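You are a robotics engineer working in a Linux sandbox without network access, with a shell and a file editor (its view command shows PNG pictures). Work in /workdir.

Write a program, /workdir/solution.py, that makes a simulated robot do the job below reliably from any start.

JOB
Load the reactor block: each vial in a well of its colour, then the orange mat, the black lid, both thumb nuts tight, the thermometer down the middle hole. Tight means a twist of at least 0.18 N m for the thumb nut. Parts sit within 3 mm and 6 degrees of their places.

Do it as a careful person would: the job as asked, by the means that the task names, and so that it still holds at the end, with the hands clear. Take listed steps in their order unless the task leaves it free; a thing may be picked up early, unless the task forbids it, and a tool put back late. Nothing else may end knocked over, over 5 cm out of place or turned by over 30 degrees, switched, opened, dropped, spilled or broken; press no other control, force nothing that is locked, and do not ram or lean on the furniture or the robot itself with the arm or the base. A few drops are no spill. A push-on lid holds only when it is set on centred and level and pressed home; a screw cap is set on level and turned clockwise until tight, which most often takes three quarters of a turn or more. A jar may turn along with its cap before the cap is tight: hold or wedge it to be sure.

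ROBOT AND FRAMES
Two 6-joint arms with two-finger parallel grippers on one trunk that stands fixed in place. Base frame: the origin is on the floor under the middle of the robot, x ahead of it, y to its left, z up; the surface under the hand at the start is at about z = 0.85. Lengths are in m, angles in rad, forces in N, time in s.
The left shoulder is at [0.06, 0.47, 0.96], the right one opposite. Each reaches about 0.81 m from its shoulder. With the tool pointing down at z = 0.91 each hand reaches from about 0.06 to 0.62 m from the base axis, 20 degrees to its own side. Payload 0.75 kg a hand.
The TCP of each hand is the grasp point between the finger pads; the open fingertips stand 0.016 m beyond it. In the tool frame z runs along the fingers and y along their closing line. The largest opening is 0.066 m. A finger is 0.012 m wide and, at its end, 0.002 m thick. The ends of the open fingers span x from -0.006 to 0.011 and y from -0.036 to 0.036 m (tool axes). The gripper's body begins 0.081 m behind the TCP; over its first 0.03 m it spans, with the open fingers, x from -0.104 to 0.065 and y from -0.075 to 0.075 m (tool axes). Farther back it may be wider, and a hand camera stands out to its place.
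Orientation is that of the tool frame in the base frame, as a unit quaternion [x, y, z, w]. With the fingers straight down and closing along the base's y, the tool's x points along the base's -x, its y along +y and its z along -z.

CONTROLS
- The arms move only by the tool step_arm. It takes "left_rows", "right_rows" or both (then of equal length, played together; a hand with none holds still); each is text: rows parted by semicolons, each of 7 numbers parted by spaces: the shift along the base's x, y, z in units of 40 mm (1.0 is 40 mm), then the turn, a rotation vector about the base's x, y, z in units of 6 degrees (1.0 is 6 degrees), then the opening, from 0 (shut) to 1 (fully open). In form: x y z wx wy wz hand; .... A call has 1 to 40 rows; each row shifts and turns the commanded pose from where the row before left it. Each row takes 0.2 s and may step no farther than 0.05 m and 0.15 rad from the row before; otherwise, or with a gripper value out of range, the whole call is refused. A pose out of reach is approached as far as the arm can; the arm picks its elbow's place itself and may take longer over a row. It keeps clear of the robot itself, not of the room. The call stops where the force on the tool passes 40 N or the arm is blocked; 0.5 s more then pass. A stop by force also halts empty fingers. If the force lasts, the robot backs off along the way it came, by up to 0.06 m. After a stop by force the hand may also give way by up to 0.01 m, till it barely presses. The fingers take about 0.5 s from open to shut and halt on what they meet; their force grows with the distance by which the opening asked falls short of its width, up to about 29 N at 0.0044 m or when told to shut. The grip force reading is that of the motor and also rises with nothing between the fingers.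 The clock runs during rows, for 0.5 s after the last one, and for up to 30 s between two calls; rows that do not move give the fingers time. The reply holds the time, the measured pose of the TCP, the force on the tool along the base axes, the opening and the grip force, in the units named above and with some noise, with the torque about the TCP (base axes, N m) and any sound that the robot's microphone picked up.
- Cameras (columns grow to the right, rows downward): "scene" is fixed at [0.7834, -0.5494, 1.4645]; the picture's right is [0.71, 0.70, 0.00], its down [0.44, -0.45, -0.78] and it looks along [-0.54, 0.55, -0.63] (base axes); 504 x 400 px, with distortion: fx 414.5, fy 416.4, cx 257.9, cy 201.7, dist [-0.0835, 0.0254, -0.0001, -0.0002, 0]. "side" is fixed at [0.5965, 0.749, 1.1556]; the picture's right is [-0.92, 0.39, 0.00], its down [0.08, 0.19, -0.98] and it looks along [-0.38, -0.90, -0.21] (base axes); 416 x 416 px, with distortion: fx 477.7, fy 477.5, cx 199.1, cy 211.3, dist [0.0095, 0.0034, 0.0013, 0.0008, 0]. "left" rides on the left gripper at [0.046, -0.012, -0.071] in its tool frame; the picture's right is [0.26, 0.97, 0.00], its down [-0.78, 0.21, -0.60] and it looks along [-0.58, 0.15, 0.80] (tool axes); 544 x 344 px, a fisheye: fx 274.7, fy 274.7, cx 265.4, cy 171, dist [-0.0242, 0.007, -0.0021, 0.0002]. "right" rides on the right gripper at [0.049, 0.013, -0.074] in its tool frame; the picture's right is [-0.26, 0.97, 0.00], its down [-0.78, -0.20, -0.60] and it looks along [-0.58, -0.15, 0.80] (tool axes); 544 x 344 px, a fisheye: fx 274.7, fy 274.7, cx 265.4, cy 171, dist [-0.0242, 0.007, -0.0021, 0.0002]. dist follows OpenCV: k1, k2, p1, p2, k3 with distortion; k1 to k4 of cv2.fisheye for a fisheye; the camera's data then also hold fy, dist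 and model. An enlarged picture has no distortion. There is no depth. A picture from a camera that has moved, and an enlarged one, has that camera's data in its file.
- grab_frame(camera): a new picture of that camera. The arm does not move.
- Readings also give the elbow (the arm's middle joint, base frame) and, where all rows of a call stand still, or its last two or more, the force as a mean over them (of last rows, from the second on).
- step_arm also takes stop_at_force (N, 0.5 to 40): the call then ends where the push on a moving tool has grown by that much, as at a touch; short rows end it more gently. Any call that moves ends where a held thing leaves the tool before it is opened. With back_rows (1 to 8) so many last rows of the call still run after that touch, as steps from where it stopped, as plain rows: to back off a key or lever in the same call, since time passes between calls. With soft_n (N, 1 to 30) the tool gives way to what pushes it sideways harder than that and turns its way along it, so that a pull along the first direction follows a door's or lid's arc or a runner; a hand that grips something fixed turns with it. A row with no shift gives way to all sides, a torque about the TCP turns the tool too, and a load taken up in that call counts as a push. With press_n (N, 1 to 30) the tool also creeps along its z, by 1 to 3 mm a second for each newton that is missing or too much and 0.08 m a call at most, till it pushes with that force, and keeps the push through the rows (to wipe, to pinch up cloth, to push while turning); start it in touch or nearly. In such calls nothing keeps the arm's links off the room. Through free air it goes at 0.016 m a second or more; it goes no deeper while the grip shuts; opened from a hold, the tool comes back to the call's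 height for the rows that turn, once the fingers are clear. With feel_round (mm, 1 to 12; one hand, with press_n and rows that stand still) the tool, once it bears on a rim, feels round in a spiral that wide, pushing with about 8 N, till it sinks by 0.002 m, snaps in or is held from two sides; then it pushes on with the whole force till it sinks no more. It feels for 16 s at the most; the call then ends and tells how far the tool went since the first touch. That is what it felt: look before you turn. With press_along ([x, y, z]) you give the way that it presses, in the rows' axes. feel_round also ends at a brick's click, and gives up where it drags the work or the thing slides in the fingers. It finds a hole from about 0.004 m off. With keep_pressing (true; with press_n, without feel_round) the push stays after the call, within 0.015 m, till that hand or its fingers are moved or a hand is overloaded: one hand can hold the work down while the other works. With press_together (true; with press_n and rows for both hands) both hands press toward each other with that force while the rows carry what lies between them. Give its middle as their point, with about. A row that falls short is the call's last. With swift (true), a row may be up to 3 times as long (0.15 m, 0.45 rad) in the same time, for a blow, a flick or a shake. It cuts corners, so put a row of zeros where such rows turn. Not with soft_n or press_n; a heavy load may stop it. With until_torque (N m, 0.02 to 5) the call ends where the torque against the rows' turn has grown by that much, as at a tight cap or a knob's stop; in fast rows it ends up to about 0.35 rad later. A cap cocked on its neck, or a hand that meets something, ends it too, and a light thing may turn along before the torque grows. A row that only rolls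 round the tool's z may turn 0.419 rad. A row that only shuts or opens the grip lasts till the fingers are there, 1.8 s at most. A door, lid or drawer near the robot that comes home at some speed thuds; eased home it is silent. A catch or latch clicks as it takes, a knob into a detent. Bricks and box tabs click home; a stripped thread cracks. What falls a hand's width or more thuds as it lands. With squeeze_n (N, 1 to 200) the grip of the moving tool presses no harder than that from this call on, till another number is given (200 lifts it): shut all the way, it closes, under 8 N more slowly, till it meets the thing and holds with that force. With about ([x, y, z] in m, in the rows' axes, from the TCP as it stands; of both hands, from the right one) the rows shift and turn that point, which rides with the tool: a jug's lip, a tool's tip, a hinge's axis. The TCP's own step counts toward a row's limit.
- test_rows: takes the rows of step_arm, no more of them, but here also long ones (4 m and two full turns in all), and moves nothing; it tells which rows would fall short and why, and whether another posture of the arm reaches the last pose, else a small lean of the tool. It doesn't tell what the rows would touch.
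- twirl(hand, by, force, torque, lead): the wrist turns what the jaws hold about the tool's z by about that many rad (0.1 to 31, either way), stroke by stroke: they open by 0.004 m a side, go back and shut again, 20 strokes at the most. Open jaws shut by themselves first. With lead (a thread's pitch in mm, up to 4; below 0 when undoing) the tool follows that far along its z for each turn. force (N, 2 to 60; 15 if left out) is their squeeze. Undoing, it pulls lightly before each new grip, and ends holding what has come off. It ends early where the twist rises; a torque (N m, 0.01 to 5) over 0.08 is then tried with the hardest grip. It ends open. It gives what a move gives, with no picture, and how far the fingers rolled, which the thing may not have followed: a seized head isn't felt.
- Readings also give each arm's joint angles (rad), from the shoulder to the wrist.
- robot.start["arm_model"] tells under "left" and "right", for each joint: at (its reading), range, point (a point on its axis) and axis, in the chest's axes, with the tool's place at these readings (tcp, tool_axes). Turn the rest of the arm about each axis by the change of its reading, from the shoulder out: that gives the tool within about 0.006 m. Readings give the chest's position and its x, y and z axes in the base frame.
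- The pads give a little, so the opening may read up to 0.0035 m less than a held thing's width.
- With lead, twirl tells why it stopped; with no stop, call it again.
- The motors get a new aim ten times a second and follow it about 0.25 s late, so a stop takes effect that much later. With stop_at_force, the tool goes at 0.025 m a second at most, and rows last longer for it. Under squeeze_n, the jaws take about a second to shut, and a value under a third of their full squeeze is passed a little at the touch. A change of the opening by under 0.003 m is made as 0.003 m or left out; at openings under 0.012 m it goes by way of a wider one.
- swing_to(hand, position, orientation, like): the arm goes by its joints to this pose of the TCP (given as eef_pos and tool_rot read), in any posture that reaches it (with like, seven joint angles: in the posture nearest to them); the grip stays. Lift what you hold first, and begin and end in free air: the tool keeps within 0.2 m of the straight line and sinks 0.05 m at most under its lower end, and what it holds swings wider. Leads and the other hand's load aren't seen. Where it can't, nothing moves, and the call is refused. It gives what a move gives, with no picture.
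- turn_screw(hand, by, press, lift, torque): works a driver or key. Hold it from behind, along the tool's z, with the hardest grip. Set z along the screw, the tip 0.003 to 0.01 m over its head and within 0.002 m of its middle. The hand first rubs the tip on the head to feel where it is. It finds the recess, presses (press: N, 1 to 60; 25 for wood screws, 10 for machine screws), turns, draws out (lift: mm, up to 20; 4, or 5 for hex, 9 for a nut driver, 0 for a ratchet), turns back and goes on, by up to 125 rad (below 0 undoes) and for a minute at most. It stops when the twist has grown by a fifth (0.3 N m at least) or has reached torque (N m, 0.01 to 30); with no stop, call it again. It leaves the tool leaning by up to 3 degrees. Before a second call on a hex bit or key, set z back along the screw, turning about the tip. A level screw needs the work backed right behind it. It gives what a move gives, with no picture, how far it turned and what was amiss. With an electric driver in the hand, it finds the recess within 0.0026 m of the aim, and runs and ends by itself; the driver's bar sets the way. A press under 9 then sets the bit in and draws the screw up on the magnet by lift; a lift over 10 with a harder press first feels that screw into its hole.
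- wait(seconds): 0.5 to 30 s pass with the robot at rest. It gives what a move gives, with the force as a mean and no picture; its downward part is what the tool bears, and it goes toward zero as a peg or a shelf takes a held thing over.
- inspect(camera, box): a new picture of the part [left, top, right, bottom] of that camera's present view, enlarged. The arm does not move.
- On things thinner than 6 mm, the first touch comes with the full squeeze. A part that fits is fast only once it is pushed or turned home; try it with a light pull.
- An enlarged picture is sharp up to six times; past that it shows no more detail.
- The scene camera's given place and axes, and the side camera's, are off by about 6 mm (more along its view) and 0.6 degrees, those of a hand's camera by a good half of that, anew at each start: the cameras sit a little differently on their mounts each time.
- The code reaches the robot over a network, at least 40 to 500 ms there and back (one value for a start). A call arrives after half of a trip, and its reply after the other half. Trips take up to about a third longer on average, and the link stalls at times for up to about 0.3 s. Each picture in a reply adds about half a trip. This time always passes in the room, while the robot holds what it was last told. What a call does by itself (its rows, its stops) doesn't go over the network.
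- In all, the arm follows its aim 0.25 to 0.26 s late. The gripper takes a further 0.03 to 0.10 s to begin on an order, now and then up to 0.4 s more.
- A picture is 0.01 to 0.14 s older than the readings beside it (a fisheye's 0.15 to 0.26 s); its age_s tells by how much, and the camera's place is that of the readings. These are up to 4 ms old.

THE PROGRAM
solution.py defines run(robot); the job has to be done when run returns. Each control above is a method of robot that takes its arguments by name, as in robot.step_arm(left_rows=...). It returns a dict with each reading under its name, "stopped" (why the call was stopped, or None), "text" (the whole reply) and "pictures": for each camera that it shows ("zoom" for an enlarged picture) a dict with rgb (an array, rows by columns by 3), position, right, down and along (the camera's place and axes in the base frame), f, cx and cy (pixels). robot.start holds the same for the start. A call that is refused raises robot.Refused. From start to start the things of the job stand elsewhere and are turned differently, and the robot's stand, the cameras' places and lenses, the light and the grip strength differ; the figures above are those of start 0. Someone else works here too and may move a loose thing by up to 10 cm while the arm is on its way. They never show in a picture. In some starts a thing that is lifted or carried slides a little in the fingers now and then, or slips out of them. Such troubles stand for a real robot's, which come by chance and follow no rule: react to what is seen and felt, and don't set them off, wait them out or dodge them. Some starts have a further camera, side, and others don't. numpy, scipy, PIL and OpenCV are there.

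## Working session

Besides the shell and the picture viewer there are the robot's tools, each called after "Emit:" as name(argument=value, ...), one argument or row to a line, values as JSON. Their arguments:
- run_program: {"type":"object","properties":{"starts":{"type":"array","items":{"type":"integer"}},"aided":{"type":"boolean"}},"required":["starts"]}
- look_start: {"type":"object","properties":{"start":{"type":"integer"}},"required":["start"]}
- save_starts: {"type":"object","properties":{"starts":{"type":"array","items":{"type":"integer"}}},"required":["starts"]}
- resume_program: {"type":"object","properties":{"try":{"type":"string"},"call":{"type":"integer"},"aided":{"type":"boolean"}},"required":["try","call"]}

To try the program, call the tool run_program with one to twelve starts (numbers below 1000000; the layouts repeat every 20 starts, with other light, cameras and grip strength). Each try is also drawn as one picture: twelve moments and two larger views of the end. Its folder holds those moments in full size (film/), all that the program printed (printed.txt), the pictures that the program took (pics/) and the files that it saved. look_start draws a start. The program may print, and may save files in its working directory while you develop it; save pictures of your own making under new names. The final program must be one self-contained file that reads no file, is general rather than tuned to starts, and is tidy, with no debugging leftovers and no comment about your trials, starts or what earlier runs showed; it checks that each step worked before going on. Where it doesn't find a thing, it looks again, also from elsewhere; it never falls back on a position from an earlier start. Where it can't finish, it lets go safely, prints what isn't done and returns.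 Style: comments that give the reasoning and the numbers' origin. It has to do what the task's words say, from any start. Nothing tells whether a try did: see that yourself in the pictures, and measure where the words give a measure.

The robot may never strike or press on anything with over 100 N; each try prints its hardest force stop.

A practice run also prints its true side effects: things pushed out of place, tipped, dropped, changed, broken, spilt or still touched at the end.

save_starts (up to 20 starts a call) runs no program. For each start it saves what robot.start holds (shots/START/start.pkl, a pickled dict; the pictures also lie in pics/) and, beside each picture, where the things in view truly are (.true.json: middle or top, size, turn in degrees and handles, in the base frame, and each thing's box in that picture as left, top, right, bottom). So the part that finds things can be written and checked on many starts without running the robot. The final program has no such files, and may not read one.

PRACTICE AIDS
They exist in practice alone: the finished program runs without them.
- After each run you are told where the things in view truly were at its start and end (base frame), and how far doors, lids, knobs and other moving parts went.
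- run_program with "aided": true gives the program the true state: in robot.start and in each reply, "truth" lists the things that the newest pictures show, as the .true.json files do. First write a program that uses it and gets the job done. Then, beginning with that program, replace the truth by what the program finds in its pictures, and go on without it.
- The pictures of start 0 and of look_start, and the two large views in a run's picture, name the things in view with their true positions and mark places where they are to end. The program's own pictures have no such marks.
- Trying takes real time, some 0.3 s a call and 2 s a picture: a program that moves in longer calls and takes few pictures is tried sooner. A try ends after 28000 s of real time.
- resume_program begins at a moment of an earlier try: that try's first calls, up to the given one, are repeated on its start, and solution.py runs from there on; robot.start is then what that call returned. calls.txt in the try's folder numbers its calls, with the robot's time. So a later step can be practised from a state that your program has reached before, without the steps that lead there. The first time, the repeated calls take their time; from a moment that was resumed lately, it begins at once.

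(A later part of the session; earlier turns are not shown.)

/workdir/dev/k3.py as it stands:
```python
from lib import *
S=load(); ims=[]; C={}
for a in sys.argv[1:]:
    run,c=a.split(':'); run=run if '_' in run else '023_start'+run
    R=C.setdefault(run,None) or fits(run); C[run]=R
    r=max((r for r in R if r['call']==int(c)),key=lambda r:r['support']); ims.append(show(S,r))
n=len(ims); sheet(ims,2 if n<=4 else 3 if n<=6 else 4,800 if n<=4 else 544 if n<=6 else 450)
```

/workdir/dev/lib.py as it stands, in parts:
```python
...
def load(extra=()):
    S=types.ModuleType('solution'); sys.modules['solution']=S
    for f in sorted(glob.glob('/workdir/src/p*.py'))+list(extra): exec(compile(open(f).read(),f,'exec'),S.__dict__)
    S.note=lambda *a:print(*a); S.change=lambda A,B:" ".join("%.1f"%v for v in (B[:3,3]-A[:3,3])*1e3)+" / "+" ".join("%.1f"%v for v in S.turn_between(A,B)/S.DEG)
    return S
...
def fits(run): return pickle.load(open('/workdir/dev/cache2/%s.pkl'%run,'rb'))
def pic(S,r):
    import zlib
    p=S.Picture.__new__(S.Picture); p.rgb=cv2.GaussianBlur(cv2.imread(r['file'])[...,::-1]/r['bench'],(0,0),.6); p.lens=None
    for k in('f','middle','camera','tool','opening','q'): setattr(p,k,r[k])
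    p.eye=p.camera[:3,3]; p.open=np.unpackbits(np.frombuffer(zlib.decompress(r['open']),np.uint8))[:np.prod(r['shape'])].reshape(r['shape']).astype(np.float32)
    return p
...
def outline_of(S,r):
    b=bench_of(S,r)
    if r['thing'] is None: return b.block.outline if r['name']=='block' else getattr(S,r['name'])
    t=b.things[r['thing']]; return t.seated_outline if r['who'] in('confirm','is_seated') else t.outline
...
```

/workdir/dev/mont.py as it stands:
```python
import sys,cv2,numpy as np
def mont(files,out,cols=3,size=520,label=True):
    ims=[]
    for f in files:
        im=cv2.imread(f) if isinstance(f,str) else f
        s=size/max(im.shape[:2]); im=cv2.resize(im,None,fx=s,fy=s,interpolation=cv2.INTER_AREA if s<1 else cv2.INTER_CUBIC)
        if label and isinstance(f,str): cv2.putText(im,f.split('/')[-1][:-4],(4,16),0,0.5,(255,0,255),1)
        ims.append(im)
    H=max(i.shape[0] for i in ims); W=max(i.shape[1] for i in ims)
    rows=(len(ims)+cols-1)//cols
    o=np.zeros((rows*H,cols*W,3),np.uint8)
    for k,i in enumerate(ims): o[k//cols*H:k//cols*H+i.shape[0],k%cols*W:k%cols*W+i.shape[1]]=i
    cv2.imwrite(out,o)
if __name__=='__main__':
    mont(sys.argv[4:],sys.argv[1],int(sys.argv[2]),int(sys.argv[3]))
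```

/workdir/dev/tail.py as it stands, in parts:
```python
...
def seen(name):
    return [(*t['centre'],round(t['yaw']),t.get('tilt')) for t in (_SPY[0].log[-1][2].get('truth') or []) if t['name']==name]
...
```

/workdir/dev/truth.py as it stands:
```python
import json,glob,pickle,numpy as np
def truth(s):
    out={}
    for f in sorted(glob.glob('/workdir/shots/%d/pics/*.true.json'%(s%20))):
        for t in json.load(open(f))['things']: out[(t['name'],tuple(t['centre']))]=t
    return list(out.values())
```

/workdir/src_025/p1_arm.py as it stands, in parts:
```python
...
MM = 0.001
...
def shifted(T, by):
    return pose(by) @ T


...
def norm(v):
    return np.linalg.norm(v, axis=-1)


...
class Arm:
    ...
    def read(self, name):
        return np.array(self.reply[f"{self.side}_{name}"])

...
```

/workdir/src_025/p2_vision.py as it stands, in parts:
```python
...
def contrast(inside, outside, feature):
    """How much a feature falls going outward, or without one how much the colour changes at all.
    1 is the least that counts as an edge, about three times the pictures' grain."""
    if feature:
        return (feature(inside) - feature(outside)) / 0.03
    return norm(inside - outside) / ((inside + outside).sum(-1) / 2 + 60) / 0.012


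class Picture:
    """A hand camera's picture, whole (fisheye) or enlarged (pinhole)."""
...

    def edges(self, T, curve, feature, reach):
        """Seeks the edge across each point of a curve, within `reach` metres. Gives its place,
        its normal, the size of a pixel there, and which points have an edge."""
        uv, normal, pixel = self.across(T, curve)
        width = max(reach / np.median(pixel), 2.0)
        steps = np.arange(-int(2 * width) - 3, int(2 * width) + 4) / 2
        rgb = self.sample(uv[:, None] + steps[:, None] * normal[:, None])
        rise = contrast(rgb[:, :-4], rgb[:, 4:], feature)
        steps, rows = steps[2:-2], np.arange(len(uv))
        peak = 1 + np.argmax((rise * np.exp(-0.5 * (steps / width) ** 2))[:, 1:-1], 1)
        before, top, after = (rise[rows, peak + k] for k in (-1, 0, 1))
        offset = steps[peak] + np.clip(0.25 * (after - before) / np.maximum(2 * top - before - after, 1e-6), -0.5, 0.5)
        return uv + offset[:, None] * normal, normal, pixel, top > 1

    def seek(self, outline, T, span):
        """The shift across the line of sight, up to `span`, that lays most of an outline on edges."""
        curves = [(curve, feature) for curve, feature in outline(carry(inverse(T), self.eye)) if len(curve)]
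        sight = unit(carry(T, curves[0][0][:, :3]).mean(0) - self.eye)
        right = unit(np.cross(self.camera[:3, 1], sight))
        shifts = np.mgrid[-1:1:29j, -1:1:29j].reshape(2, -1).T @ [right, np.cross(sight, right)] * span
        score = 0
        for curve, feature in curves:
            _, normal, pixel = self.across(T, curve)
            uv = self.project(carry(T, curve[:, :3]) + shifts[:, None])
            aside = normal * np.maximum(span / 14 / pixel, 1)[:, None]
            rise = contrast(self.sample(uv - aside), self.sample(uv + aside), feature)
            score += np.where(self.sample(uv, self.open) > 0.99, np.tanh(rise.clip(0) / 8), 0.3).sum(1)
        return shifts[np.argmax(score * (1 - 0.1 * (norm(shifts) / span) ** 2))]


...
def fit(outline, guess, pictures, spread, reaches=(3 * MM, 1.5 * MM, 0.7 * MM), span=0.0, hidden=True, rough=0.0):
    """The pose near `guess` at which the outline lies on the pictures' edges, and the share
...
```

```bash
cd /workdir; cat > dev/s1.py <<'EOF'
from lib import *
from collections import defaultdict
R=[r for f in sorted(glob.glob('dev/cache2/02[46]*')) for r in pickle.load(open(f,'rb'))]
D=defaultdict(list)
for r in R:
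    if r['who'] in('check','gauge','sight_mark','sight_block'):
        D[r['who'],r['name'].split()[-1]].append((round(float(r['support']),2),round(float(np.linalg.norm((r['T']-r['guess'])[:3,3])*1e3),1),r['file'].split('/')[-3][-3:],r['call']))
for k,v in D.items():
    a=np.array([x[:2] for x in v]); print(k,len(v),'support',np.percentile(a[:,0],[0,2,10,50]),'shift',np.percentile(a[:,1],[50,90,98,100]))
    print('    low',sorted(v)[:9]); print('    far',sorted(v,key=lambda x:-x[1])[:6])
EOF
timeout 200 python3 dev/s1.py; timeout 100 python3 dev/k3.py 026_start512:744 026_start512:821 026_start512:963 026_start509:867 && echo ok
```

```text
('check', 'vial') 446 support [0.75 0.9  0.92 0.98] shift [1.5  2.5  3.51 5.3 ]
    low [(0.75, 1.7, '407', 291), (0.87, 0.9, '400', 375), (0.88, 1.5, '516', 209), (0.88, 1.6, '400', 94), (0.88, 3.9, '513', 475), (0.9, 0.4, '516', 105), (0.9, 1.2, '538', 639), (0.9, 1.4, '404', 516), (0.9, 1.4, '414', 228)]
    far [(1.0, 5.3, '513', 531), (1.0, 5.1, '512', 530), (1.0, 4.4, '512', 270), (0.88, 3.9, '513', 475), (0.94, 3.8, '415', 383), (0.94, 3.8, '501', 358)]
('sight_block', 'block') 246 support [0.82 0.86 0.97 0.99] shift [0.7 1.1 1.4 1.8]
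    low [(0.82, 0.8, '520', 794), (0.83, 0.2, '509', 623), (0.85, 0.8, '505', 603), (0.85, 1.2, '509', 665), (0.86, 1.0, '509', 609), (0.86, 1.0, '524', 665), (0.87, 0.6, '516', 637), (0.88, 0.8, '404', 654), (0.89, 0.3, '415', 659)]
    far [(0.97, 1.8, '417', 484), (0.97, 1.8, '417', 521), (1.0, 1.7, '417', 584), (1.0, 1.5, '400', 250), (0.99, 1.4, '410', 582), (0.98, 1.4, '411', 380)]
('check', 'mat') 23 support [0.85 0.85 0.88 0.93] shift [1.  1.6 1.9 1.9]
    low [(0.85, 0.6, '404', 638), (0.86, 1.2, '415', 645), (0.88, 1.1, '505', 589), (0.89, 0.6, '509', 596), (0.89, 0.7, '524', 649), (0.89, 1.0, '408', 598), (0.9, 0.6, '520', 780), (0.9, 1.0, '512', 636), (0.91, 1.4, '410', 565)]
    far [(0.93, 1.9, '406', 544), (0.91, 1.9, '516', 621), (0.93, 1.6, '417', 602), (0.93, 1.6, '501', 702), (0.93, 1.5, '411', 606), (0.91, 1.4, '410', 565)]
('check', 'lid') 22 support [0.82 0.82 0.83 0.9 ] shift [1.25 1.87 3.18 4.1 ]
    low [(0.82, 4.1, '411', 642), (0.83, 0.9, '516', 662), (0.83, 1.2, '415', 677), (0.84, 1.5, '400', 595), (0.85, 1.2, '538', 722), (0.85, 1.5, '505', 624), (0.86, 1.9, '520', 814), (0.87, 0.8, '501', 738), (0.88, 1.4, '524', 685)]
    far [(0.82, 4.1, '411', 642), (0.91, 1.9, '417', 644), (0.86, 1.9, '520', 814), (0.89, 1.6, '404', 676), (0.92, 1.6, '408', 634), (0.84, 1.5, '400', 595)]
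('sight_block', 'mat') 23 support [0.56 0.57 0.6  0.69] shift [0.9  1.44 1.6  1.6 ]
    low [(0.56, 0.7, '505', 638), (0.58, 0.6, '509', 725), (0.6, 1.1, '509', 708), (0.61, 0.9, '520', 829), (0.63, 0.6, '400', 610), (0.65, 1.0, '404', 689), (0.65, 1.0, '410', 616), (0.65, 1.5, '501', 751), (0.65, 1.6, '406', 597)]
    far [(0.65, 1.6, '406', 597), (0.74, 1.6, '411', 656), (0.65, 1.5, '501', 751), (0.71, 1.2, '407', 650), (0.76, 1.1, '415', 692), (0.6, 1.1, '509', 708)]
('check', 'nut') 102 support [0.   0.44 0.59 0.72] shift [1.3  3.79 5.69 9.7 ]
    low [(0.0, 9.7, '523', 842), (0.44, 1.6, '509', 867), (0.44, 4.2, '505', 836), (0.46, 7.1, '519', 783), (0.47, 0.8, '509', 980), (0.48, 5.7, '505', 786), (0.53, 4.4, '505', 811), (0.56, 0.4, '410', 647), (0.57, 2.8, '505', 946)]
    far [(0.0, 9.7, '523', 842), (0.46, 7.1, '519', 783), (0.48, 5.7, '505', 786), (0.79, 5.3, '417', 816), (0.69, 5.1, '417', 843), (0.73, 4.5, '406', 756)]
('sight_mark', 'stud_outline') 56 support [0.57 0.62 0.69 0.86] shift [1.05 2.   2.47 3.3 ]
    low [(0.57, 0.2, '512', 821), (0.62, 0.3, '512', 810), (0.67, 0.2, '512', 773), (0.67, 3.3, '512', 744), (0.69, 0.2, '512', 832), (0.69, 0.3, '512', 757), (0.69, 0.3, '512', 785), (0.69, 0.5, '512', 798), (0.79, 0.4, '505', 974)]
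    far [(0.67, 3.3, '512', 744), (0.86, 2.5, '408', 791), (0.83, 2.2, '513', 888), (0.86, 2.1, '410', 757), (0.79, 2.1, '411', 704), (0.86, 2.1, '524', 862)]
('gauge', 'nut') 534 support [0.35 0.65 0.69 0.76] shift [ 1.5   3.    4.87 12.7 ]
    low [(0.35, 4.8, '400', 1595), (0.56, 1.4, '519', 976), (0.56, 2.6, '538', 895), (0.56, 9.7, '519', 970), (0.59, 1.7, '501', 839), (0.61, 3.6, '538', 939), (0.63, 1.2, '520', 1027), (0.63, 1.3, '501', 831), (0.64, 1.2, '410', 813)]
    far [(0.74, 12.7, '400', 1044), (0.56, 9.7, '519', 970), (0.71, 7.4, '509', 1093), (0.75, 7.4, '523', 790), (0.73, 6.6, '400', 1226), (0.83, 6.5, '400', 1535)]
('check', 'thermometer') 21 support [0.59 0.63 0.71 0.88] shift [1.4  2.3  2.68 2.8 ]
    low [(0.59, 2.0, '516', 1037), (0.7, 2.0, '505', 1215), (0.71, 1.4, '404', 1146), (0.74, 2.5, '520', 1199), (0.75, 1.4, '512', 1267), (0.75, 2.0, '509', 1284), (0.79, 1.6, '408', 990), (0.82, 2.3, '417', 1066), (0.85, 2.0, '415', 1078)]
    far [(0.89, 2.8, '406', 933), (0.74, 2.5, '520', 1199), (0.82, 2.3, '417', 1066), (0.92, 2.2, '410', 965), (0.85, 2.0, '415', 1078), (0.7, 2.0, '505', 1215)]
('sight_mark', 'hole_outline') 23 support [0.41 0.44 0.51 0.66] shift [1.3  2.38 3.17 3.3 ]
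    low [(0.41, 0.6, '406', 950), (0.47, 2.4, '408', 1005), (0.5, 1.0, '523', 1187), (0.56, 0.3, '410', 983), (0.56, 1.1, '414', 1134), (0.59, 1.2, '501', 1276), (0.59, 1.6, '520', 1216), (0.59, 2.3, '502', 1016), (0.62, 3.0, '512', 1289)]
    far [(0.66, 3.3, '411', 1039), (0.62, 3.0, '512', 1289), (0.47, 2.4, '408', 1005), (0.59, 2.3, '502', 1016), (0.78, 2.3, '538', 1349), (0.91, 2.2, '415', 1096)]
ok
```

View /workdir/v/a.png

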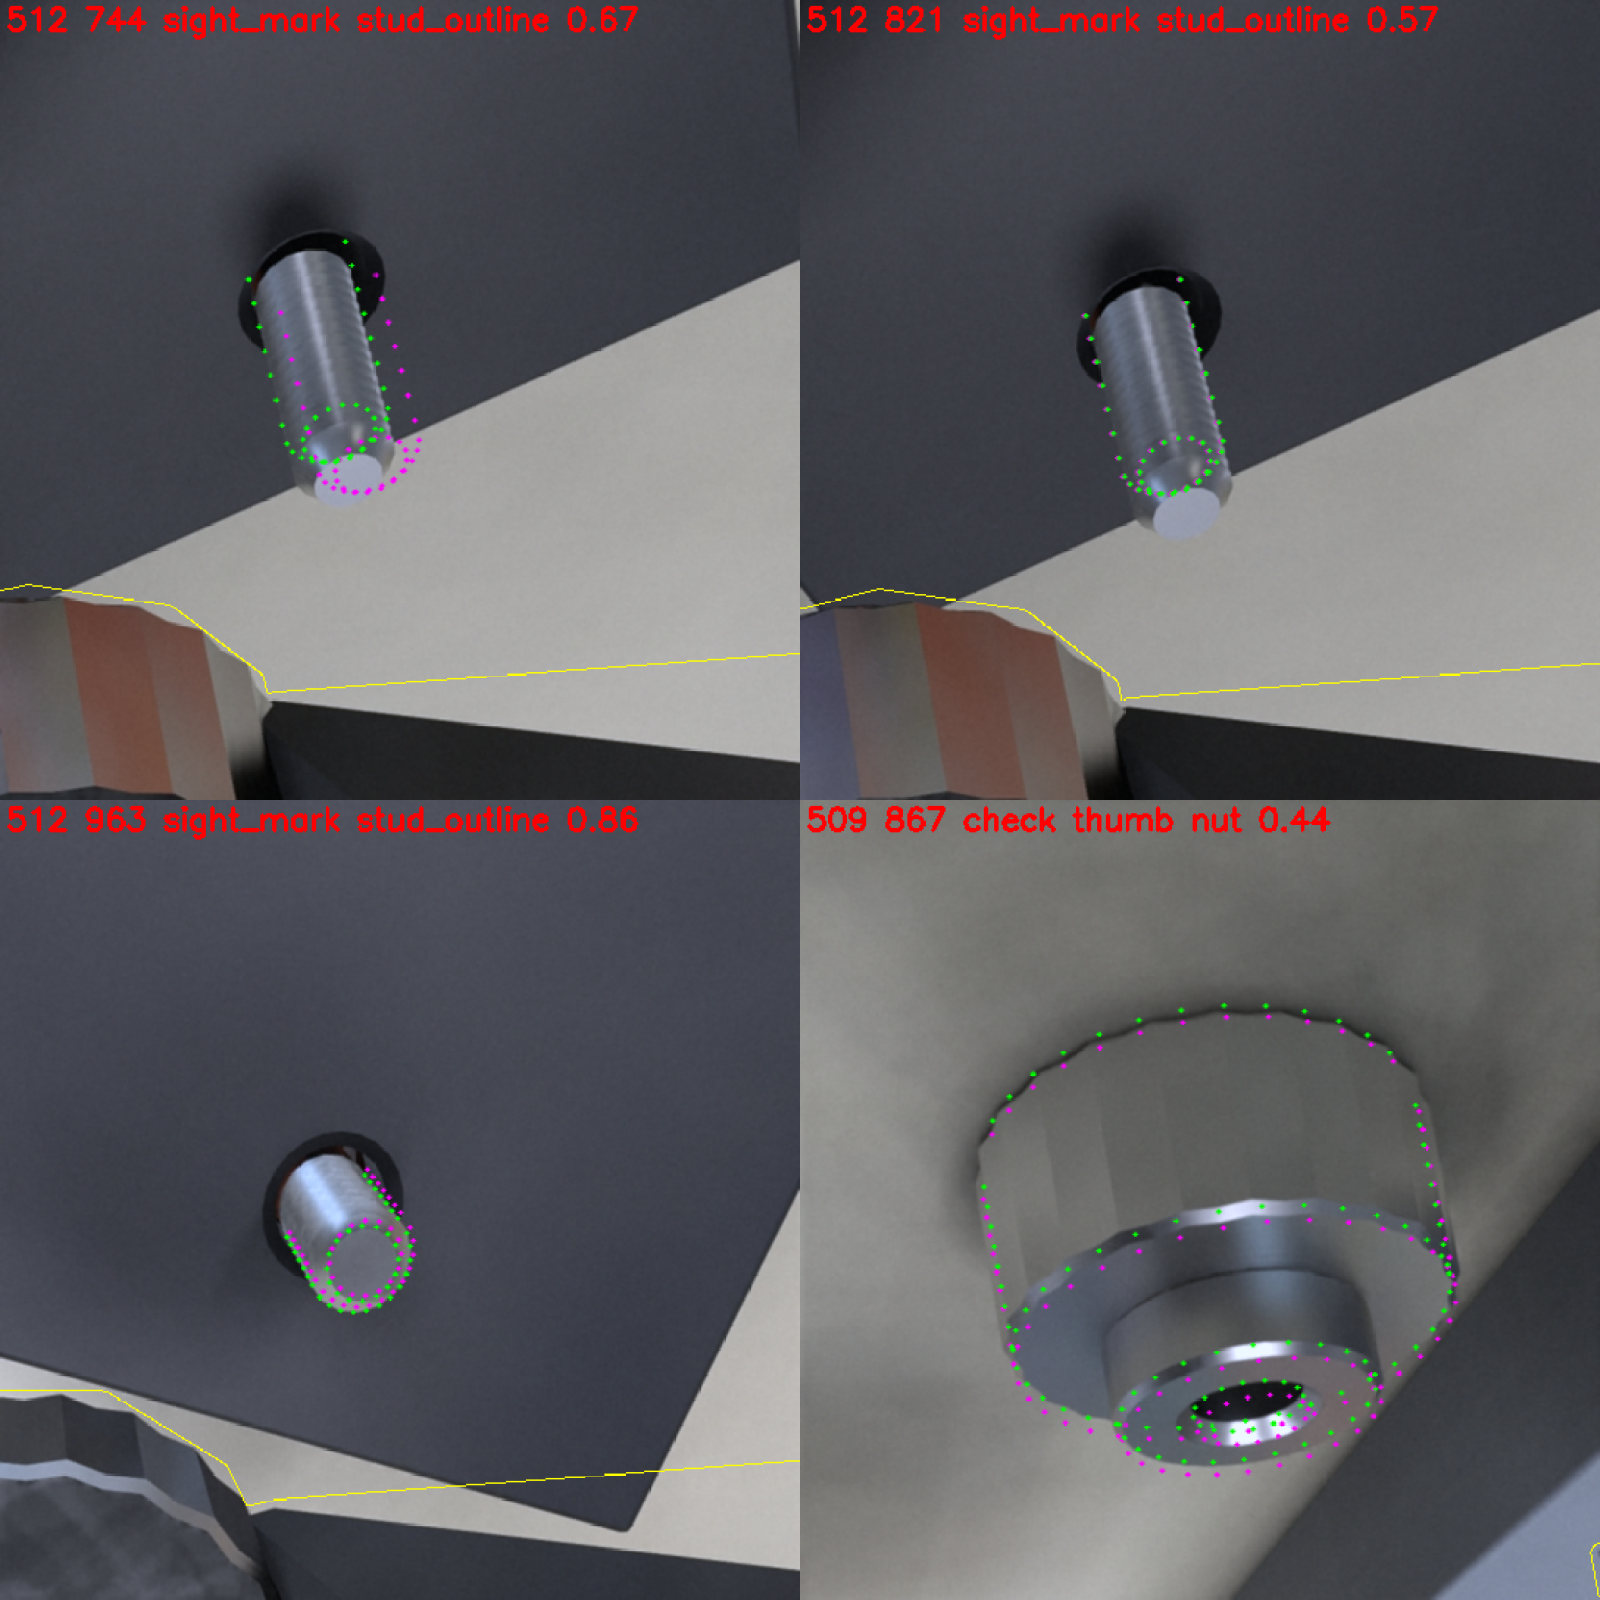

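```bash
cd /workdir; timeout 100 python3 dev/k3.py 024_start406:950 024_start408:1005 026_start523:1187 024_start410:983 024_start414:1134 026_start512:1289 && echo ok
```

```text
ok
```

View /workdir/v/a.png

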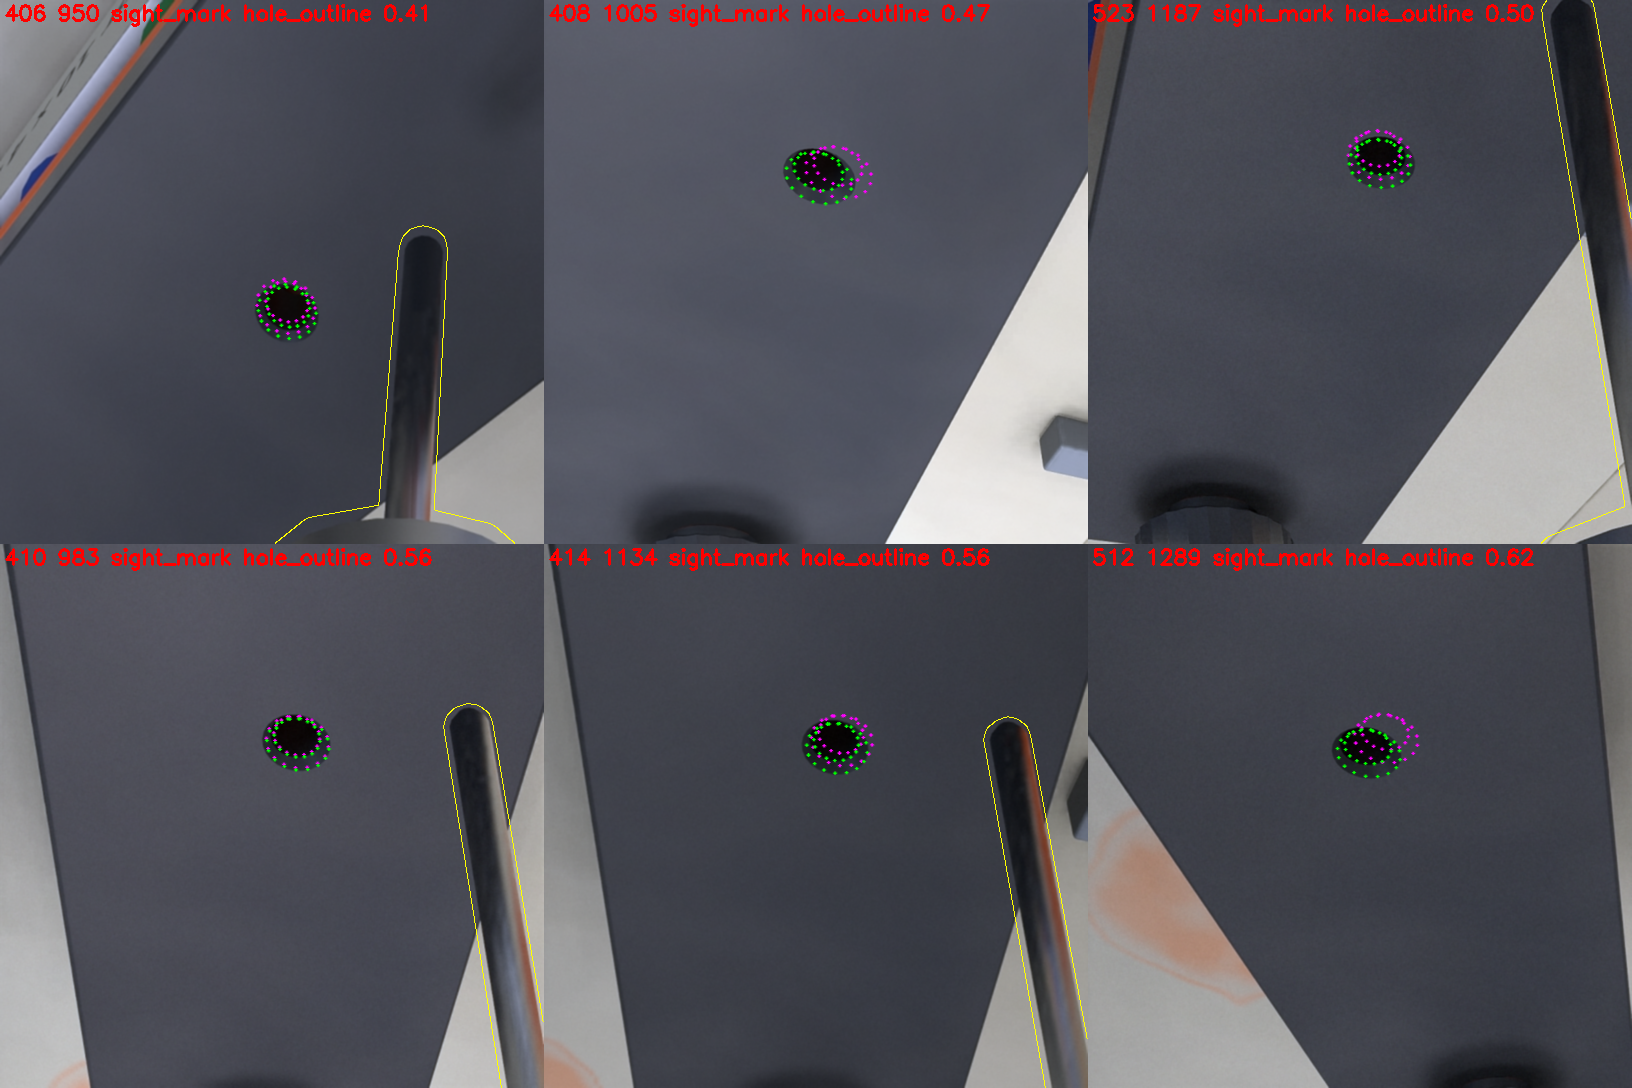

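```bash
cd /workdir; cat > dev/s2.py <<'EOF'
from lib import *
S=load()
def grain(p):
    a=p.rgb[::4]; return np.percentile(S.contrast(a[:,:-2],a[:,2:],None),[25,50])
for f in sorted(glob.glob('dev/cache2/02[46]*')):
    R=pickle.load(open(f,'rb')); out=[]
    for side in('left','right'):
        rs=[r for r in R if r['side']==side and r['who']=='check']; rs=rs[::max(1,len(rs)//5)]
        if rs: out.append((side[0],np.median([grain(pic(S,r)) for r in rs],0).round(2).tolist()))
    rs=[r for r in R if r['name']=='hole_outline']
    print(f[-7:-4],out,'hole',[grain(pic(S,r)).round(2).tolist() for r in rs[:1]])
r=[r for r in fits('026_start519') if r['call']==783][0]; print(grain(pic(S,r)))
EOF
timeout 300 python3 dev/s2.py
```

```text
400 [('l', [0.31, 0.5]), ('r', [0.19, 0.31])] hole []
404 [('l', [0.24, 0.39]), ('r', [0.3, 0.49])] hole [[0.37, 0.64]]
406 [('l', [0.14, 0.22]), ('r', [0.35, 0.6])] hole [[0.18, 0.28]]
407 [('l', [0.19, 0.32]), ('r', [0.12, 0.21])] hole [[0.28, 0.5]]
408 [('l', [0.19, 0.32]), ('r', [0.09, 0.16])] hole [[0.13, 0.21]]
410 [('l', [0.11, 0.21]), ('r', [0.19, 0.33])] hole [[0.27, 0.43]]
411 [('l', [0.13, 0.21]), ('r', [0.21, 0.37])] hole [[0.34, 0.55]]
414 [('l', [0.19, 0.32]), ('r', [0.17, 0.29])] hole [[0.25, 0.4]]
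415 [('l', [0.19, 0.31]), ('r', [0.12, 0.19])] hole [[0.34, 0.56]]
417 [('l', [0.11, 0.19]), ('r', [0.16, 0.28])] hole [[0.15, 0.24]]
501 [('l', [0.21, 0.35]), ('r', [0.19, 0.32])] hole [[0.29, 0.48]]
502 [('l', [0.16, 0.26]), ('r', [0.13, 0.22])] hole [[0.24, 0.41]]
505 [('l', [0.12, 0.21]), ('r', [0.22, 0.37])] hole [[0.32, 0.54]]
509 [('l', [0.23, 0.4]), ('r', [0.25, 0.43])] hole [[0.36, 0.61]]
512 [('l', [0.17, 0.29]), ('r', [0.21, 0.34])] hole [[0.33, 0.53]]
513 [('l', [0.22, 0.38]), ('r', [0.21, 0.35])] hole [[0.28, 0.46]]
516 [('l', [0.14, 0.23]), ('r', [0.16, 0.27])] hole [[0.27, 0.46]]
519 [('l', [0.36, 0.59]), ('r', [0.24, 0.4])] hole [[0.53, 0.87]]
520 [('l', [0.13, 0.22]), ('r', [0.15, 0.26])] hole [[0.21, 0.34]]
523 [('l', [0.46, 0.75]), ('r', [0.26, 0.43])] hole [[0.33, 0.55]]
524 [('l', [0.16, 0.26]), ('r', [0.19, 0.32])] hole [[0.29, 0.48]]
538 [('l', [0.38, 0.63]), ('r', [0.27, 0.46])] hole [[0.44, 0.79]]
[0.35 0.55]
```

```bash
cd /workdir; cat > dev/s3.py <<'EOF'
"""support of true and chance fits, with a grain threshold and roughness"""
from lib import *
from collections import defaultdict
S=load(); MM=.001
E0=S.Picture.edges
import inspect,textwrap
src=open('src/p2_vision.py').read(); a=src.index('    def edges('); b=src.index('    def seek(')
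exec(textwrap.dedent(src[a:b]).replace('top > 1','top > (1 if feature else self.least)'),S.__dict__); S.Picture.edges=S.edges
R=[r for f in sorted(glob.glob('dev/cache2/02[46]*'))[int(sys.argv[1])::2] for r in pickle.load(open(f,'rb'))]
out=[]; seen=set(); n=0
for r in R:
    nm=r['name'].split()[-1]
    if r['file'] in seen or nm not in('nut','thermometer','stud_outline','hole_outline'): continue
    seen.add(r['file']); n+=1
    if r['who']=='gauge' and r['support']>.66 and n%4: continue
    p=pic(S,r); o=outline_of(S,r); a=p.rgb[::4]; g=np.percentile(S.contrast(a[:,:-2],a[:,2:],None),25)
    res={}
    for k,rough in((0,0),(5,0),(5,.25),(7,.25)):
        p.least=max(1,k*g); kw=dict(r['k'],rough=rough*MM)
        T,s=S.fit(o,r['guess'],[p],r['spread'],**kw)
        away=S.shifted(r['guess'],p.camera[:3,:3]@[.017 if nm.endswith('outline') else .02,-.004,0])
        c=S.fit(o,away,[p],r['spread'],**dict(kw,span=0))[1]
        res[k,rough]=(s,S.norm((T-r['T'])[:3,3])*1e3,c)
    out.append((r['who'],nm,r['file'].split('/')[-3][-3:],r['call'],res))
pickle.dump(out,open('/tmp/s3_%s.pkl'%sys.argv[1],'wb'))
EOF
(OMP_NUM_THREADS=1 timeout 500 python3 dev/s3.py 0 & OMP_NUM_THREADS=1 timeout 500 python3 dev/s3.py 1; wait); cat > dev/s3r.py <<'EOF'
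import pickle,numpy as np
from collections import defaultdict
np.set_printoptions(precision=2,suppress=True,linewidth=200)
O=pickle.load(open('/tmp/s3_0.pkl','rb'))+pickle.load(open('/tmp/s3_1.pkl','rb')); D=defaultdict(list)
for o in O: D[o[:2]].append(o)
for k,v in D.items():
    print(k,len(v))
    for var in v[0][4]:
        a=np.array([o[4][var] for o in v]); lo=np.argsort(a[:,0])[:5]
        print('  ',var,'true p10/50',np.percentile(a[:,0],[10,50]),'dpose',np.percentile(a[:,1],[90,100]),'chance',np.percentile(a[:,2],[50,95,100]),' '.join('%s:%d=%.2f'%(v[i][2],v[i][3],a[i,0]) for i in lo))
EOF
python3 dev/s3r.py
```

```text
('check', 'nut') 102
   (0, 0) true p10/50 [0.59 0.73] dpose [0. 0.] chance [0.23 0.53 0.68] 523:842=0.00 509:867=0.44 505:836=0.44 519:783=0.46 509:980=0.47
   (5, 0) true p10/50 [0.59 0.72] dpose [0.07 1.55] chance [0.13 0.33 0.59] 523:842=0.00 519:783=0.00 505:836=0.36 509:867=0.46 509:980=0.47
   (5, 0.25) true p10/50 [0.82 0.94] dpose [0.07 1.55] chance [0.19 0.45 0.62] 523:842=0.00 519:783=0.00 505:836=0.54 505:786=0.75 513:822=0.75
   (7, 0.25) true p10/50 [0.8  0.93] dpose [0.14 2.68] chance [0.   0.39 0.59] 523:842=0.00 519:783=0.00 505:836=0.44 505:786=0.71 513:822=0.73
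('measure_load', 'nut') 155
   (0, 0) true p10/50 [0.63 0.72] dpose [0. 0.] chance [0.36 0.67 0.77] 505:805=0.51 513:861=0.53 505:823=0.54 505:778=0.56 505:773=0.58
   (5, 0) true p10/50 [0.61 0.72] dpose [0.1  0.58] chance [0.28 0.59 0.74] 513:861=0.51 505:805=0.52 523:826=0.55 505:778=0.56 505:823=0.56
   (5, 0.25) true p10/50 [0.84 0.92] dpose [0.1  0.58] chance [0.38 0.66 0.82] 513:861=0.75 505:823=0.75 523:700=0.76 523:826=0.79 524:854=0.80
   (7, 0.25) true p10/50 [0.82 0.91] dpose [0.18 2.18] chance [0.28 0.65 0.81] 404:970=0.70 523:826=0.71 523:700=0.72 513:861=0.75 505:823=0.75
('sight_mark', 'stud_outline') 56
   (0, 0) true p10/50 [0.69 0.86] dpose [0. 0.] chance [0.24 0.56 0.67] 512:821=0.57 512:810=0.62 512:773=0.67 512:744=0.67 512:832=0.69
   (5, 0) true p10/50 [0.68 0.86] dpose [0.02 0.04] chance [0.1  0.29 0.31] 512:821=0.55 512:810=0.62 512:744=0.64 512:757=0.67 512:773=0.67
   (5, 0.25) true p10/50 [0.86 0.95] dpose [0.02 0.04] chance [0.15 0.38 0.5 ] 512:821=0.76 512:810=0.83 408:697=0.86 505:987=0.86 512:785=0.86
   (7, 0.25) true p10/50 [0.86 0.93] dpose [0.04 0.27] chance [0.   0.31 0.51] 512:821=0.76 512:785=0.81 512:810=0.83 404:977=0.83 404:859=0.83
('is_seated', 'nut') 44
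   (0, 0) true p10/50 [0.63 0.71] dpose [0. 0.] chance [0.24 0.42 0.48] 538:890=0.54 512:1069=0.57 502:674=0.62 516:742=0.62 417:716=0.63
   (5, 0) true p10/50 [0.63 0.71] dpose [0.   0.14] chance [0.19 0.37 0.43] 538:890=0.52 512:1069=0.57 502:674=0.62 516:742=0.62 417:716=0.63
   (5, 0.25) true p10/50 [0.89 0.94] dpose [0.   0.14] chance [0.27 0.5  0.57] 538:890=0.81 417:875=0.86 516:742=0.87 417:716=0.88 516:873=0.89
   (7, 0.25) true p10/50 [0.89 0.94] dpose [0.12 0.18] chance [0.22 0.36 0.43] 538:890=0.81 417:875=0.86 516:742=0.87 417:716=0.88 516:873=0.89
('gauge', 'nut') 155
   (0, 0) true p10/50 [0.65 0.75] dpose [0. 0.] chance [0.3  0.57 0.69] 400:1595=0.35 519:976=0.56 519:970=0.56 538:895=0.56 501:839=0.59
   (5, 0) true p10/50 [0.65 0.74] dpose [0.07 2.16] chance [0.2  0.39 0.51] 400:1595=0.28 519:970=0.39 519:976=0.41 501:839=0.59 538:1079=0.59
   (5, 0.25) true p10/50 [0.92 0.96] dpose [0.07 2.16] chance [0.27 0.49 0.61] 400:1595=0.55 519:970=0.59 519:976=0.61 538:1079=0.76 538:895=0.78
   (7, 0.25) true p10/50 [0.91 0.96] dpose [0.13 2.24] chance [0.14 0.33 0.39] 519:970=0.41 519:976=0.42 400:1595=0.45 538:1079=0.73 538:895=0.74
('check', 'thermometer') 21
   (0, 0) true p10/50 [0.71 0.88] dpose [0. 0.] chance [0.   0.16 0.24] 516:1037=0.59 505:1215=0.70 404:1146=0.71 520:1199=0.74 512:1267=0.75
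   (5, 0) true p10/50 [0.71 0.88] dpose [0. 0.] chance [0.   0.16 0.18] 516:1037=0.59 505:1215=0.70 404:1146=0.71 520:1199=0.74 512:1267=0.75
   (5, 0.25) true p10/50 [0.75 0.95] dpose [0. 0.] chance [0.   0.21 0.21] 516:1037=0.59 404:1146=0.74 512:1267=0.75 509:1284=0.75 505:1215=0.76
   (7, 0.25) true p10/50 [0.75 0.95] dpose [0.   0.01] chance [0.   0.23 0.27] 516:1037=0.59 404:1146=0.74 512:1267=0.75 509:1284=0.75 505:1215=0.76
('measure_load', 'thermometer') 44
   (0, 0) true p10/50 [0.69 0.82] dpose [0.   4.08] chance [0.28 0.49 0.58] 411:1032=0.54 404:1153=0.65 404:1186=0.65 509:1301=0.68 512:1280=0.69
   (5, 0) true p10/50 [0.68 0.82] dpose [0.05 4.05] chance [0.25 0.49 0.58] 411:1032=0.54 404:1186=0.62 509:1301=0.62 404:1153=0.65 512:1280=0.67
   (5, 0.25) true p10/50 [0.81 0.91] dpose [0.05 4.05] chance [0.32 0.67 0.76] 411:1032=0.65 512:1280=0.75 415:1085=0.78 509:1301=0.81 404:1186=0.81
   (7, 0.25) true p10/50 [0.81 0.91] dpose [0.06 4.05] chance [0.29 0.6  0.76] 411:1032=0.65 512:1280=0.75 404:1186=0.77 509:1301=0.81 415:1093=0.81
('sight_mark', 'hole_outline') 23
   (0, 0) true p10/50 [0.51 0.66] dpose [0. 0.] chance [0.3  0.68 0.72] 406:950=0.41 408:1005=0.47 523:1187=0.50 414:1134=0.56 410:983=0.56
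   (5, 0) true p10/50 [0.51 0.66] dpose [0.01 0.04] chance [0.   0.14 0.25] 406:950=0.41 408:1005=0.47 523:1187=0.50 414:1134=0.56 410:983=0.56
   (5, 0.25) true p10/50 [0.85 0.97] dpose [0.01 0.04] chance [0.   0.28 0.34] 414:1134=0.84 502:1016=0.84 523:1187=0.84 512:1289=0.88 520:1216=0.88
   (7, 0.25) true p10/50 [0.85 0.94] dpose [0.04 0.05] chance [0. 0. 0.] 414:1134=0.84 502:1016=0.84 523:1187=0.84 512:1289=0.88 520:1216=0.88
('is_seated', 'thermometer') 22
   (0, 0) true p10/50 [0.89 0.96] dpose [0.   3.03] chance [0.24 0.35 0.38] 404:1213=0.25 404:1290=0.29 417:1102=0.89 406:970=0.92 520:1229=0.92
   (5, 0) true p10/50 [0.89 0.95] dpose [0.02 2.62] chance [0.15 0.21 0.22] 404:1213=0.14 404:1290=0.15 417:1102=0.89 520:1229=0.90 406:970=0.92
   (5, 0.25) true p10/50 [0.92 0.97] dpose [0.02 2.62] chance [0.2  0.27 0.28] 404:1213=0.21 404:1290=0.26 512:1308=0.92 520:1229=0.92 519:1427=0.92
   (7, 0.25) true p10/50 [0.89 0.95] dpose [0.06 3.82] chance [0.16 0.22 0.24] 404:1290=0.16 404:1213=0.21 519:1427=0.89 520:1229=0.90 538:1363=0.92
```

```bash
cd /workdir; awk '/CHECKPOINT p12/{f=1} /CHECKPOINT tight/{f=0} f' runs/026_start538/notes.txt | grep -E ' (gauge|stroke|strayed|wring|turned|CHECK)' | sed -e 's/stopped in row.*measured one/TQ/' -e 's/\[[^]]*\] *\[[^]]*\]//' | cut -c1-90 | awk '{printf "%s%s", $0, (NR%2?"  || ":"\n")}' | cut -c1-170
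```

```text
753 1326 CHECKPOINT p12  || 795 1403 CHECKPOINT p13
795 1403 stroke right 22 0.0  || 799 1413 gauge 0.8 -1.4 -0.2 -1.2 / -0.0 -0.3 0.0 923.4 []
805 1428 strayed -1.5 -0.2 -0.8 / -0.1 0.4 0.1  || 806 1429 turned 21  -1.0 -0.1 -2.1 / -0.2 -0.1 -0.2
810 1437 gauge 0.72 -0.8 -0.3 -0.3 / 0.1 0.2 -0.0 923.1 []  || 814 1447 turned 21  -1.5 0.1 -0.1 / -0.1 -0.2 0.0
818 1455 gauge 0.72 -2.1 -0.5 -1.4 / -0.1 -0.3 0.0 921.7 []  || 823 1467 turned 21  -1.6 0.3 -0.4 / -0.5 -0.2 -0.0
827 1475 gauge 0.77 -2.2 -0.8 -0.5 / 0.0 -0.3 0.0 921.2 []  || 832 1487 turned 21  -0.2 1.1 -0.5 / 0.2 -0.4 0.1
836 1495 gauge 0.75 -1.5 -1.3 -0.9 / 0.1 -0.1 -0.0 920.3 []  || 838 1500 strayed -1.2 -2.8 -0.4 / 0.1 0.3 0.3
839 1502 turned 11  2.8 -2.8 -0.2 / -0.2 -0.0 -1.1  || 843 1508 gauge 0.79 5.6 -1.7 -0.3 / 0.1 0.4 -0.0 920.0 []
890 1590 CHECKPOINT p14  || 890 1590 stroke right 7 29.999999999999993
895 1603 gauge 0.56 -1.8 1.9 -0.4 / -0.1 -0.1 -0.0 924.0 []  || 902 1617 strayed 0.7 -2.7 -1.1 / 0.1 0.6 -0.2
903 1618 turned 6  0.5 -1.4 -1.4 / -0.5 -0.1 0.1  || 909 1625 gauge 0.73 -1.9 -0.6 0.4 / -0.0 0.0 0.0 924.4 []
916 1639 strayed 0.0 -0.7 -1.7 / 0.0 0.6 -0.1  || 917 1640 turned 6  -0.7 -1.1 -0.1 / -0.7 -0.3 0.0
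921 1645 gauge 0.7 -2.2 -0.6 -0.3 / -0.0 0.1 0.0 924.1 []  || 923 1649 strayed -1.8 -1.8 -3.1 / -0.0 0.9 0.0
924 1651 turned 6  -0.1 -0.3 -0.0 / -0.6 -0.4 -0.9  || 929 1656 gauge 0.72 -1.4 0.4 -0.5 / 0.0 0.1 0.0 923.6 []
934 1665 strayed -0.8 -1.7 0.3 / 0.0 0.6 0.1  || 935 1667 turned 6  -1.2 -0.2 0.5 / -0.1 0.1 0.7
939 1671 gauge 0.61 -3.5 0.3 0.3 / -0.0 0.1 -0.0 923.8 []  || 946 1684 strayed -0.1 -1.8 -0.9 / -0.2 0.6 0.2
947 1686 turned 6  0.2 -0.5 1.1 / -0.4 -0.1 0.2  || 951 1691 gauge 0.72 -1.2 0.2 -0.8 / 0.0 0.1 0.0 923.1 []
956 1700 strayed -0.2 -2.3 -0.5 / 0.3 0.5 -0.1  || 957 1701 turned 6  -0.4 -0.5 0.7 / -0.5 0.1 0.0
961 1706 gauge 0.74 -3.3 0.8 -0.4 / 0.2 -0.1 0.0 922.7 []  || 967 1716 strayed 0.5 -2.8 -0.4 / -0.0 0.6 0.4
968 1718 turned 6  0.2 -1.5 0.2 / -0.2 -0.1 -0.3  || 972 1723 gauge 0.67 -2.5 -1.2 0.1 / -0.0 -0.0 0.0 922.8 []
976 1730 strayed 0.8 -2.2 -1.3 / -0.1 0.5 0.2  || 977 1731 turned 6  0.8 -0.6 -0.1 / -0.1 -0.0 -0.2
983 1738 gauge 0.65 -1.0 -0.1 0.0 / -0.1 0.0 0.0 922.8 []  || 988 1747 strayed 0.6 -2.3 -0.8 / 0.3 0.5 0.0
989 1749 turned 6  -0.4 -0.7 -1.6 / -0.3 -0.0 0.3  || 993 1754 gauge 0.73 -2.3 -0.2 -0.4 / -0.1 -0.1 -0.0 922.4 []
998 1763 strayed 0.2 -1.7 -1.9 / 0.3 0.5 0.3  || 999 1765 turned 6  -1.5 -0.4 -0.1 / -0.4 -0.3 -0.2
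1003 1770 gauge 0.72 -2.9 -0.0 -0.3 / -0.0 0.1 0.0 922.1 []  || 1008 1779 strayed -1.8 -1.0 -1.4 / -0.3 0.6 0.5
1009 1780 turned 6  -0.2 -0.3 0.0 / -0.4 -0.4 0.2  || 1013 1785 gauge 0.7 -0.9 0.6 -0.6 / 0.0 0.1 0.0 921.5 []
1017 1792 strayed 1.4 -1.5 0.6 / 0.2 0.2 -0.5  || 1018 1794 turned 6  0.3 -0.6 1.7 / 0.1 -0.1 0.2
1023 1800 gauge 0.74 -1.2 0.0 0.2 / -0.1 0.0 -0.0 921.7 []  || 1028 1810 strayed 0.7 -1.3 -0.7 / 0.4 0.4 -0.4
1029 1811 turned 6  -0.3 -0.4 -2.0 / -0.4 0.1 -0.0  || 1033 1817 gauge 0.7 -1.9 0.3 -0.5 / -0.1 0.0 0.0 921.2 []
1035 1821 strayed 1.7 -2.0 -2.2 / -0.2 0.5 -0.0  || 1036 1823 turned 6  0.0 -0.3 0.5 / -0.6 -0.6 0.6
1040 1827 gauge 0.73 -1.4 -0.0 -0.1 / -0.2 -0.0 0.0 921.1 []  || 1042 1832 strayed -0.6 -2.8 -3.3 / -0.1 0.8 -0.4
1043 1833 turned 6  -0.1 0.7 -2.0 / -0.7 -0.5 -0.2  || 1047 1838 gauge 0.75 -1.8 1.2 -0.4 / -0.1 0.0 0.0 920.7 []
1049 1842 strayed -0.7 -2.8 -6.0 / -0.4 1.1 0.3  || 1050 1844 turned 6  2.6 0.1 7.2 / 0.1 -1.7 -1.0
1056 1851 gauge 0.73 1.7 2.9 0.0 / -0.1 0.1 -0.0 920.7 []  || 1061 1860 turned 6  -1.0 -1.0 -1.3 / -0.1 0.1 -0.2
1065 1865 gauge 0.8 -2.3 -0.4 -0.4 / -0.1 0.1 -0.0 920.3 []  || 1067 1870 strayed 0.5 -1.1 -2.0 / 0.3 0.3 -0.7
1068 1871 turned 6  -0.6 -0.9 0.1 / -0.9 -0.1 0.4  || 1074 1879 gauge 0.73 -2.1 -0.1 -0.5 / -0.0 0.1 -0.0 919.8 []
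1075 1881 CHECKPOINT down  || 1075 1881 stroke right 7 29.999999999999993
1079 1886 gauge 0.65 -2.1 0.0 -0.4 / -0.1 -0.1 -0.0 919.4 []  || 1085 1898 wring None -4.4 1.3 -0.0 / -0.0 0.6 -75.1 [-0.08  0.28 -0.12]
1087 1902 stroke right 22 0.0  || 1094 1914 gauge 0.73 2.3 1.5 -0.0 / 0.0 0.4 0.0 919.7 []
1098 1926 wring None 0.6 -0.3 -0.3 / 0.8 -0.3 -179.8 [-0.09  0.11  0.01]  || 1100 1929 stroke right 8 29.999999999999993
1105 1937 gauge 0.71 -3.2 -0.3 -0.4 / 0.0 -0.0 0.0 919.0 []  || 1110 1947 wring None -5.6 2.5 -0.3 / -1.0 1.0 -89.6 [-0.11 -0.06 -0.05]
1112 1951 stroke right 22 0.0  || 1119 1964 gauge 0.7 -1.0 -1.4 -0.4 / 0.1 0.3 0.0 919.3 []
1123 1975 wring None -2.4 0.6 -0.1 / 1.3 -0.1 -180.0 [0.17 0.16 0.05]  || 1125 1979 stroke right 7 25.000000000000004
1130 1988 gauge 0.75 -3.0 -0.8 -0.2 / 0.2 -0.3 -0.0 918.9 []  || 1137 2002 wring None -4.6 1.1 -0.4 / 0.0 0.5 -74.7 [ 0.03 -0.13  0.01]
1139 2006 stroke right 22 0.0  || 1144 2016 gauge 0.76 2.9 -0.6 -0.1 / -0.1 0.3 0.0 919.2 []
1149 2030 wring None -0.0 0.1 -0.4 / 0.3 -0.1 -179.8 [-0.09  0.26  0.07]  || 1151 2033 stroke right 7 25.000000000000004
1158 2044 gauge 0.7 -0.2 -0.3 0.7 / -0.0 -0.2 -0.0 919.6 []  || 1164 2056 wring None -4.9 0.6 -0.0 / -0.2 0.7 -74.4 [ 0.13 -0.3  -0.02]
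1166 2060 stroke right 22 0.0  || 1171 2070 gauge 0.71 -0.9 -0.6 -0.6 / 0.1 0.3 0.0 918.6 []
1177 2085 wring None -1.8 -0.2 -0.6 / 1.4 0.0 -179.5 [-0.38  0.26  0.04]  || 1179 2089 stroke right 7 25.000000000000004
1184 2098 gauge 0.66 -3.5 -0.6 -0.2 / -0.0 -0.2 -0.0 919.4 []  || 1191 2112 wring None -9.1 -0.1 -0.4 / -0.5 0.8 -74.1 [-0.12  0.26 -0.03]
1193 2116 stroke right 22 0.0  || 1199 2127 gauge 0.71 -1.0 -0.1 -1.1 / -0.1 0.2 0.0 917.6 []
1203 2138 wring TQ -0.7 -0.4 -0.4 / -0.1 -0.2 -120.2 [-0.24  0.2  -0.15]  || 1211 2149 stroke right 8 25.000000000000004
1219 2159 gauge 0.68 -4.4 -0.4 -0.7 / -0.1 -0.2 -0.0 918.7 []  || 1225 2172 wring TQ -7.6 0.5 -0.4 / 0.7 0.3 -66.2 [-0.22  0.09 -0.02]
1227 2175 stroke right 8 25.000000000000004  || 1236 2187 gauge 0.69 -6.0 -1.9 0.4 / 0.4 -0.1 0.0 919.1 []
1242 2197 wring TQ -2.5 -2.0 -0.3 / 0.2 -0.4 -18.7 [ 0.03 -0.26 -0.23]  || 1260 2219 stroke right 7 20.00000000000001
1265 2226 gauge 0.69 -1.2 -0.6 0.3 / 0.5 -0.2 -0.0 919.4 []  || 1271 2237 wring TQ -2.5 -0.7 -0.2 / 0.1 0.5 -42.1 [ 0.03 -0.32 -0.41]
1281 2249 stroke right 7 20.00000000000001  || 1287 2257 gauge 0.71 -0.4 -0.2 0.1 / 0.3 -0.1 0.0 919.5 []
1292 2266 wring TQ -0.9 -1.5 0.5 / -0.3 0.2 -2.8 [ 0.06 -0.23 -0.34]  || 1297 2273 stroke right 22 0.0
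1303 2283 gauge 0.77 -2.2 0.0 -0.5 / -0.1 -0.3 -0.0 917.1 []  || 1309 2293 wring TQ 0.2 0.1 0.2 / -0.1 -0.0 -1.7 [-0.19  0.22 -0.05]
1313 2298 stroke right 7 20.00000000000001  || 1318 2307 gauge 0.78 -0.9 -0.5 0.1 / 0.4 -0.2 -0.0 919.6 []
1322 2313 wring TQ -2.2 0.1 -0.2 / -0.1 -0.4 -5.0 [ 0.03 -0.24 -0.28]  || 
```

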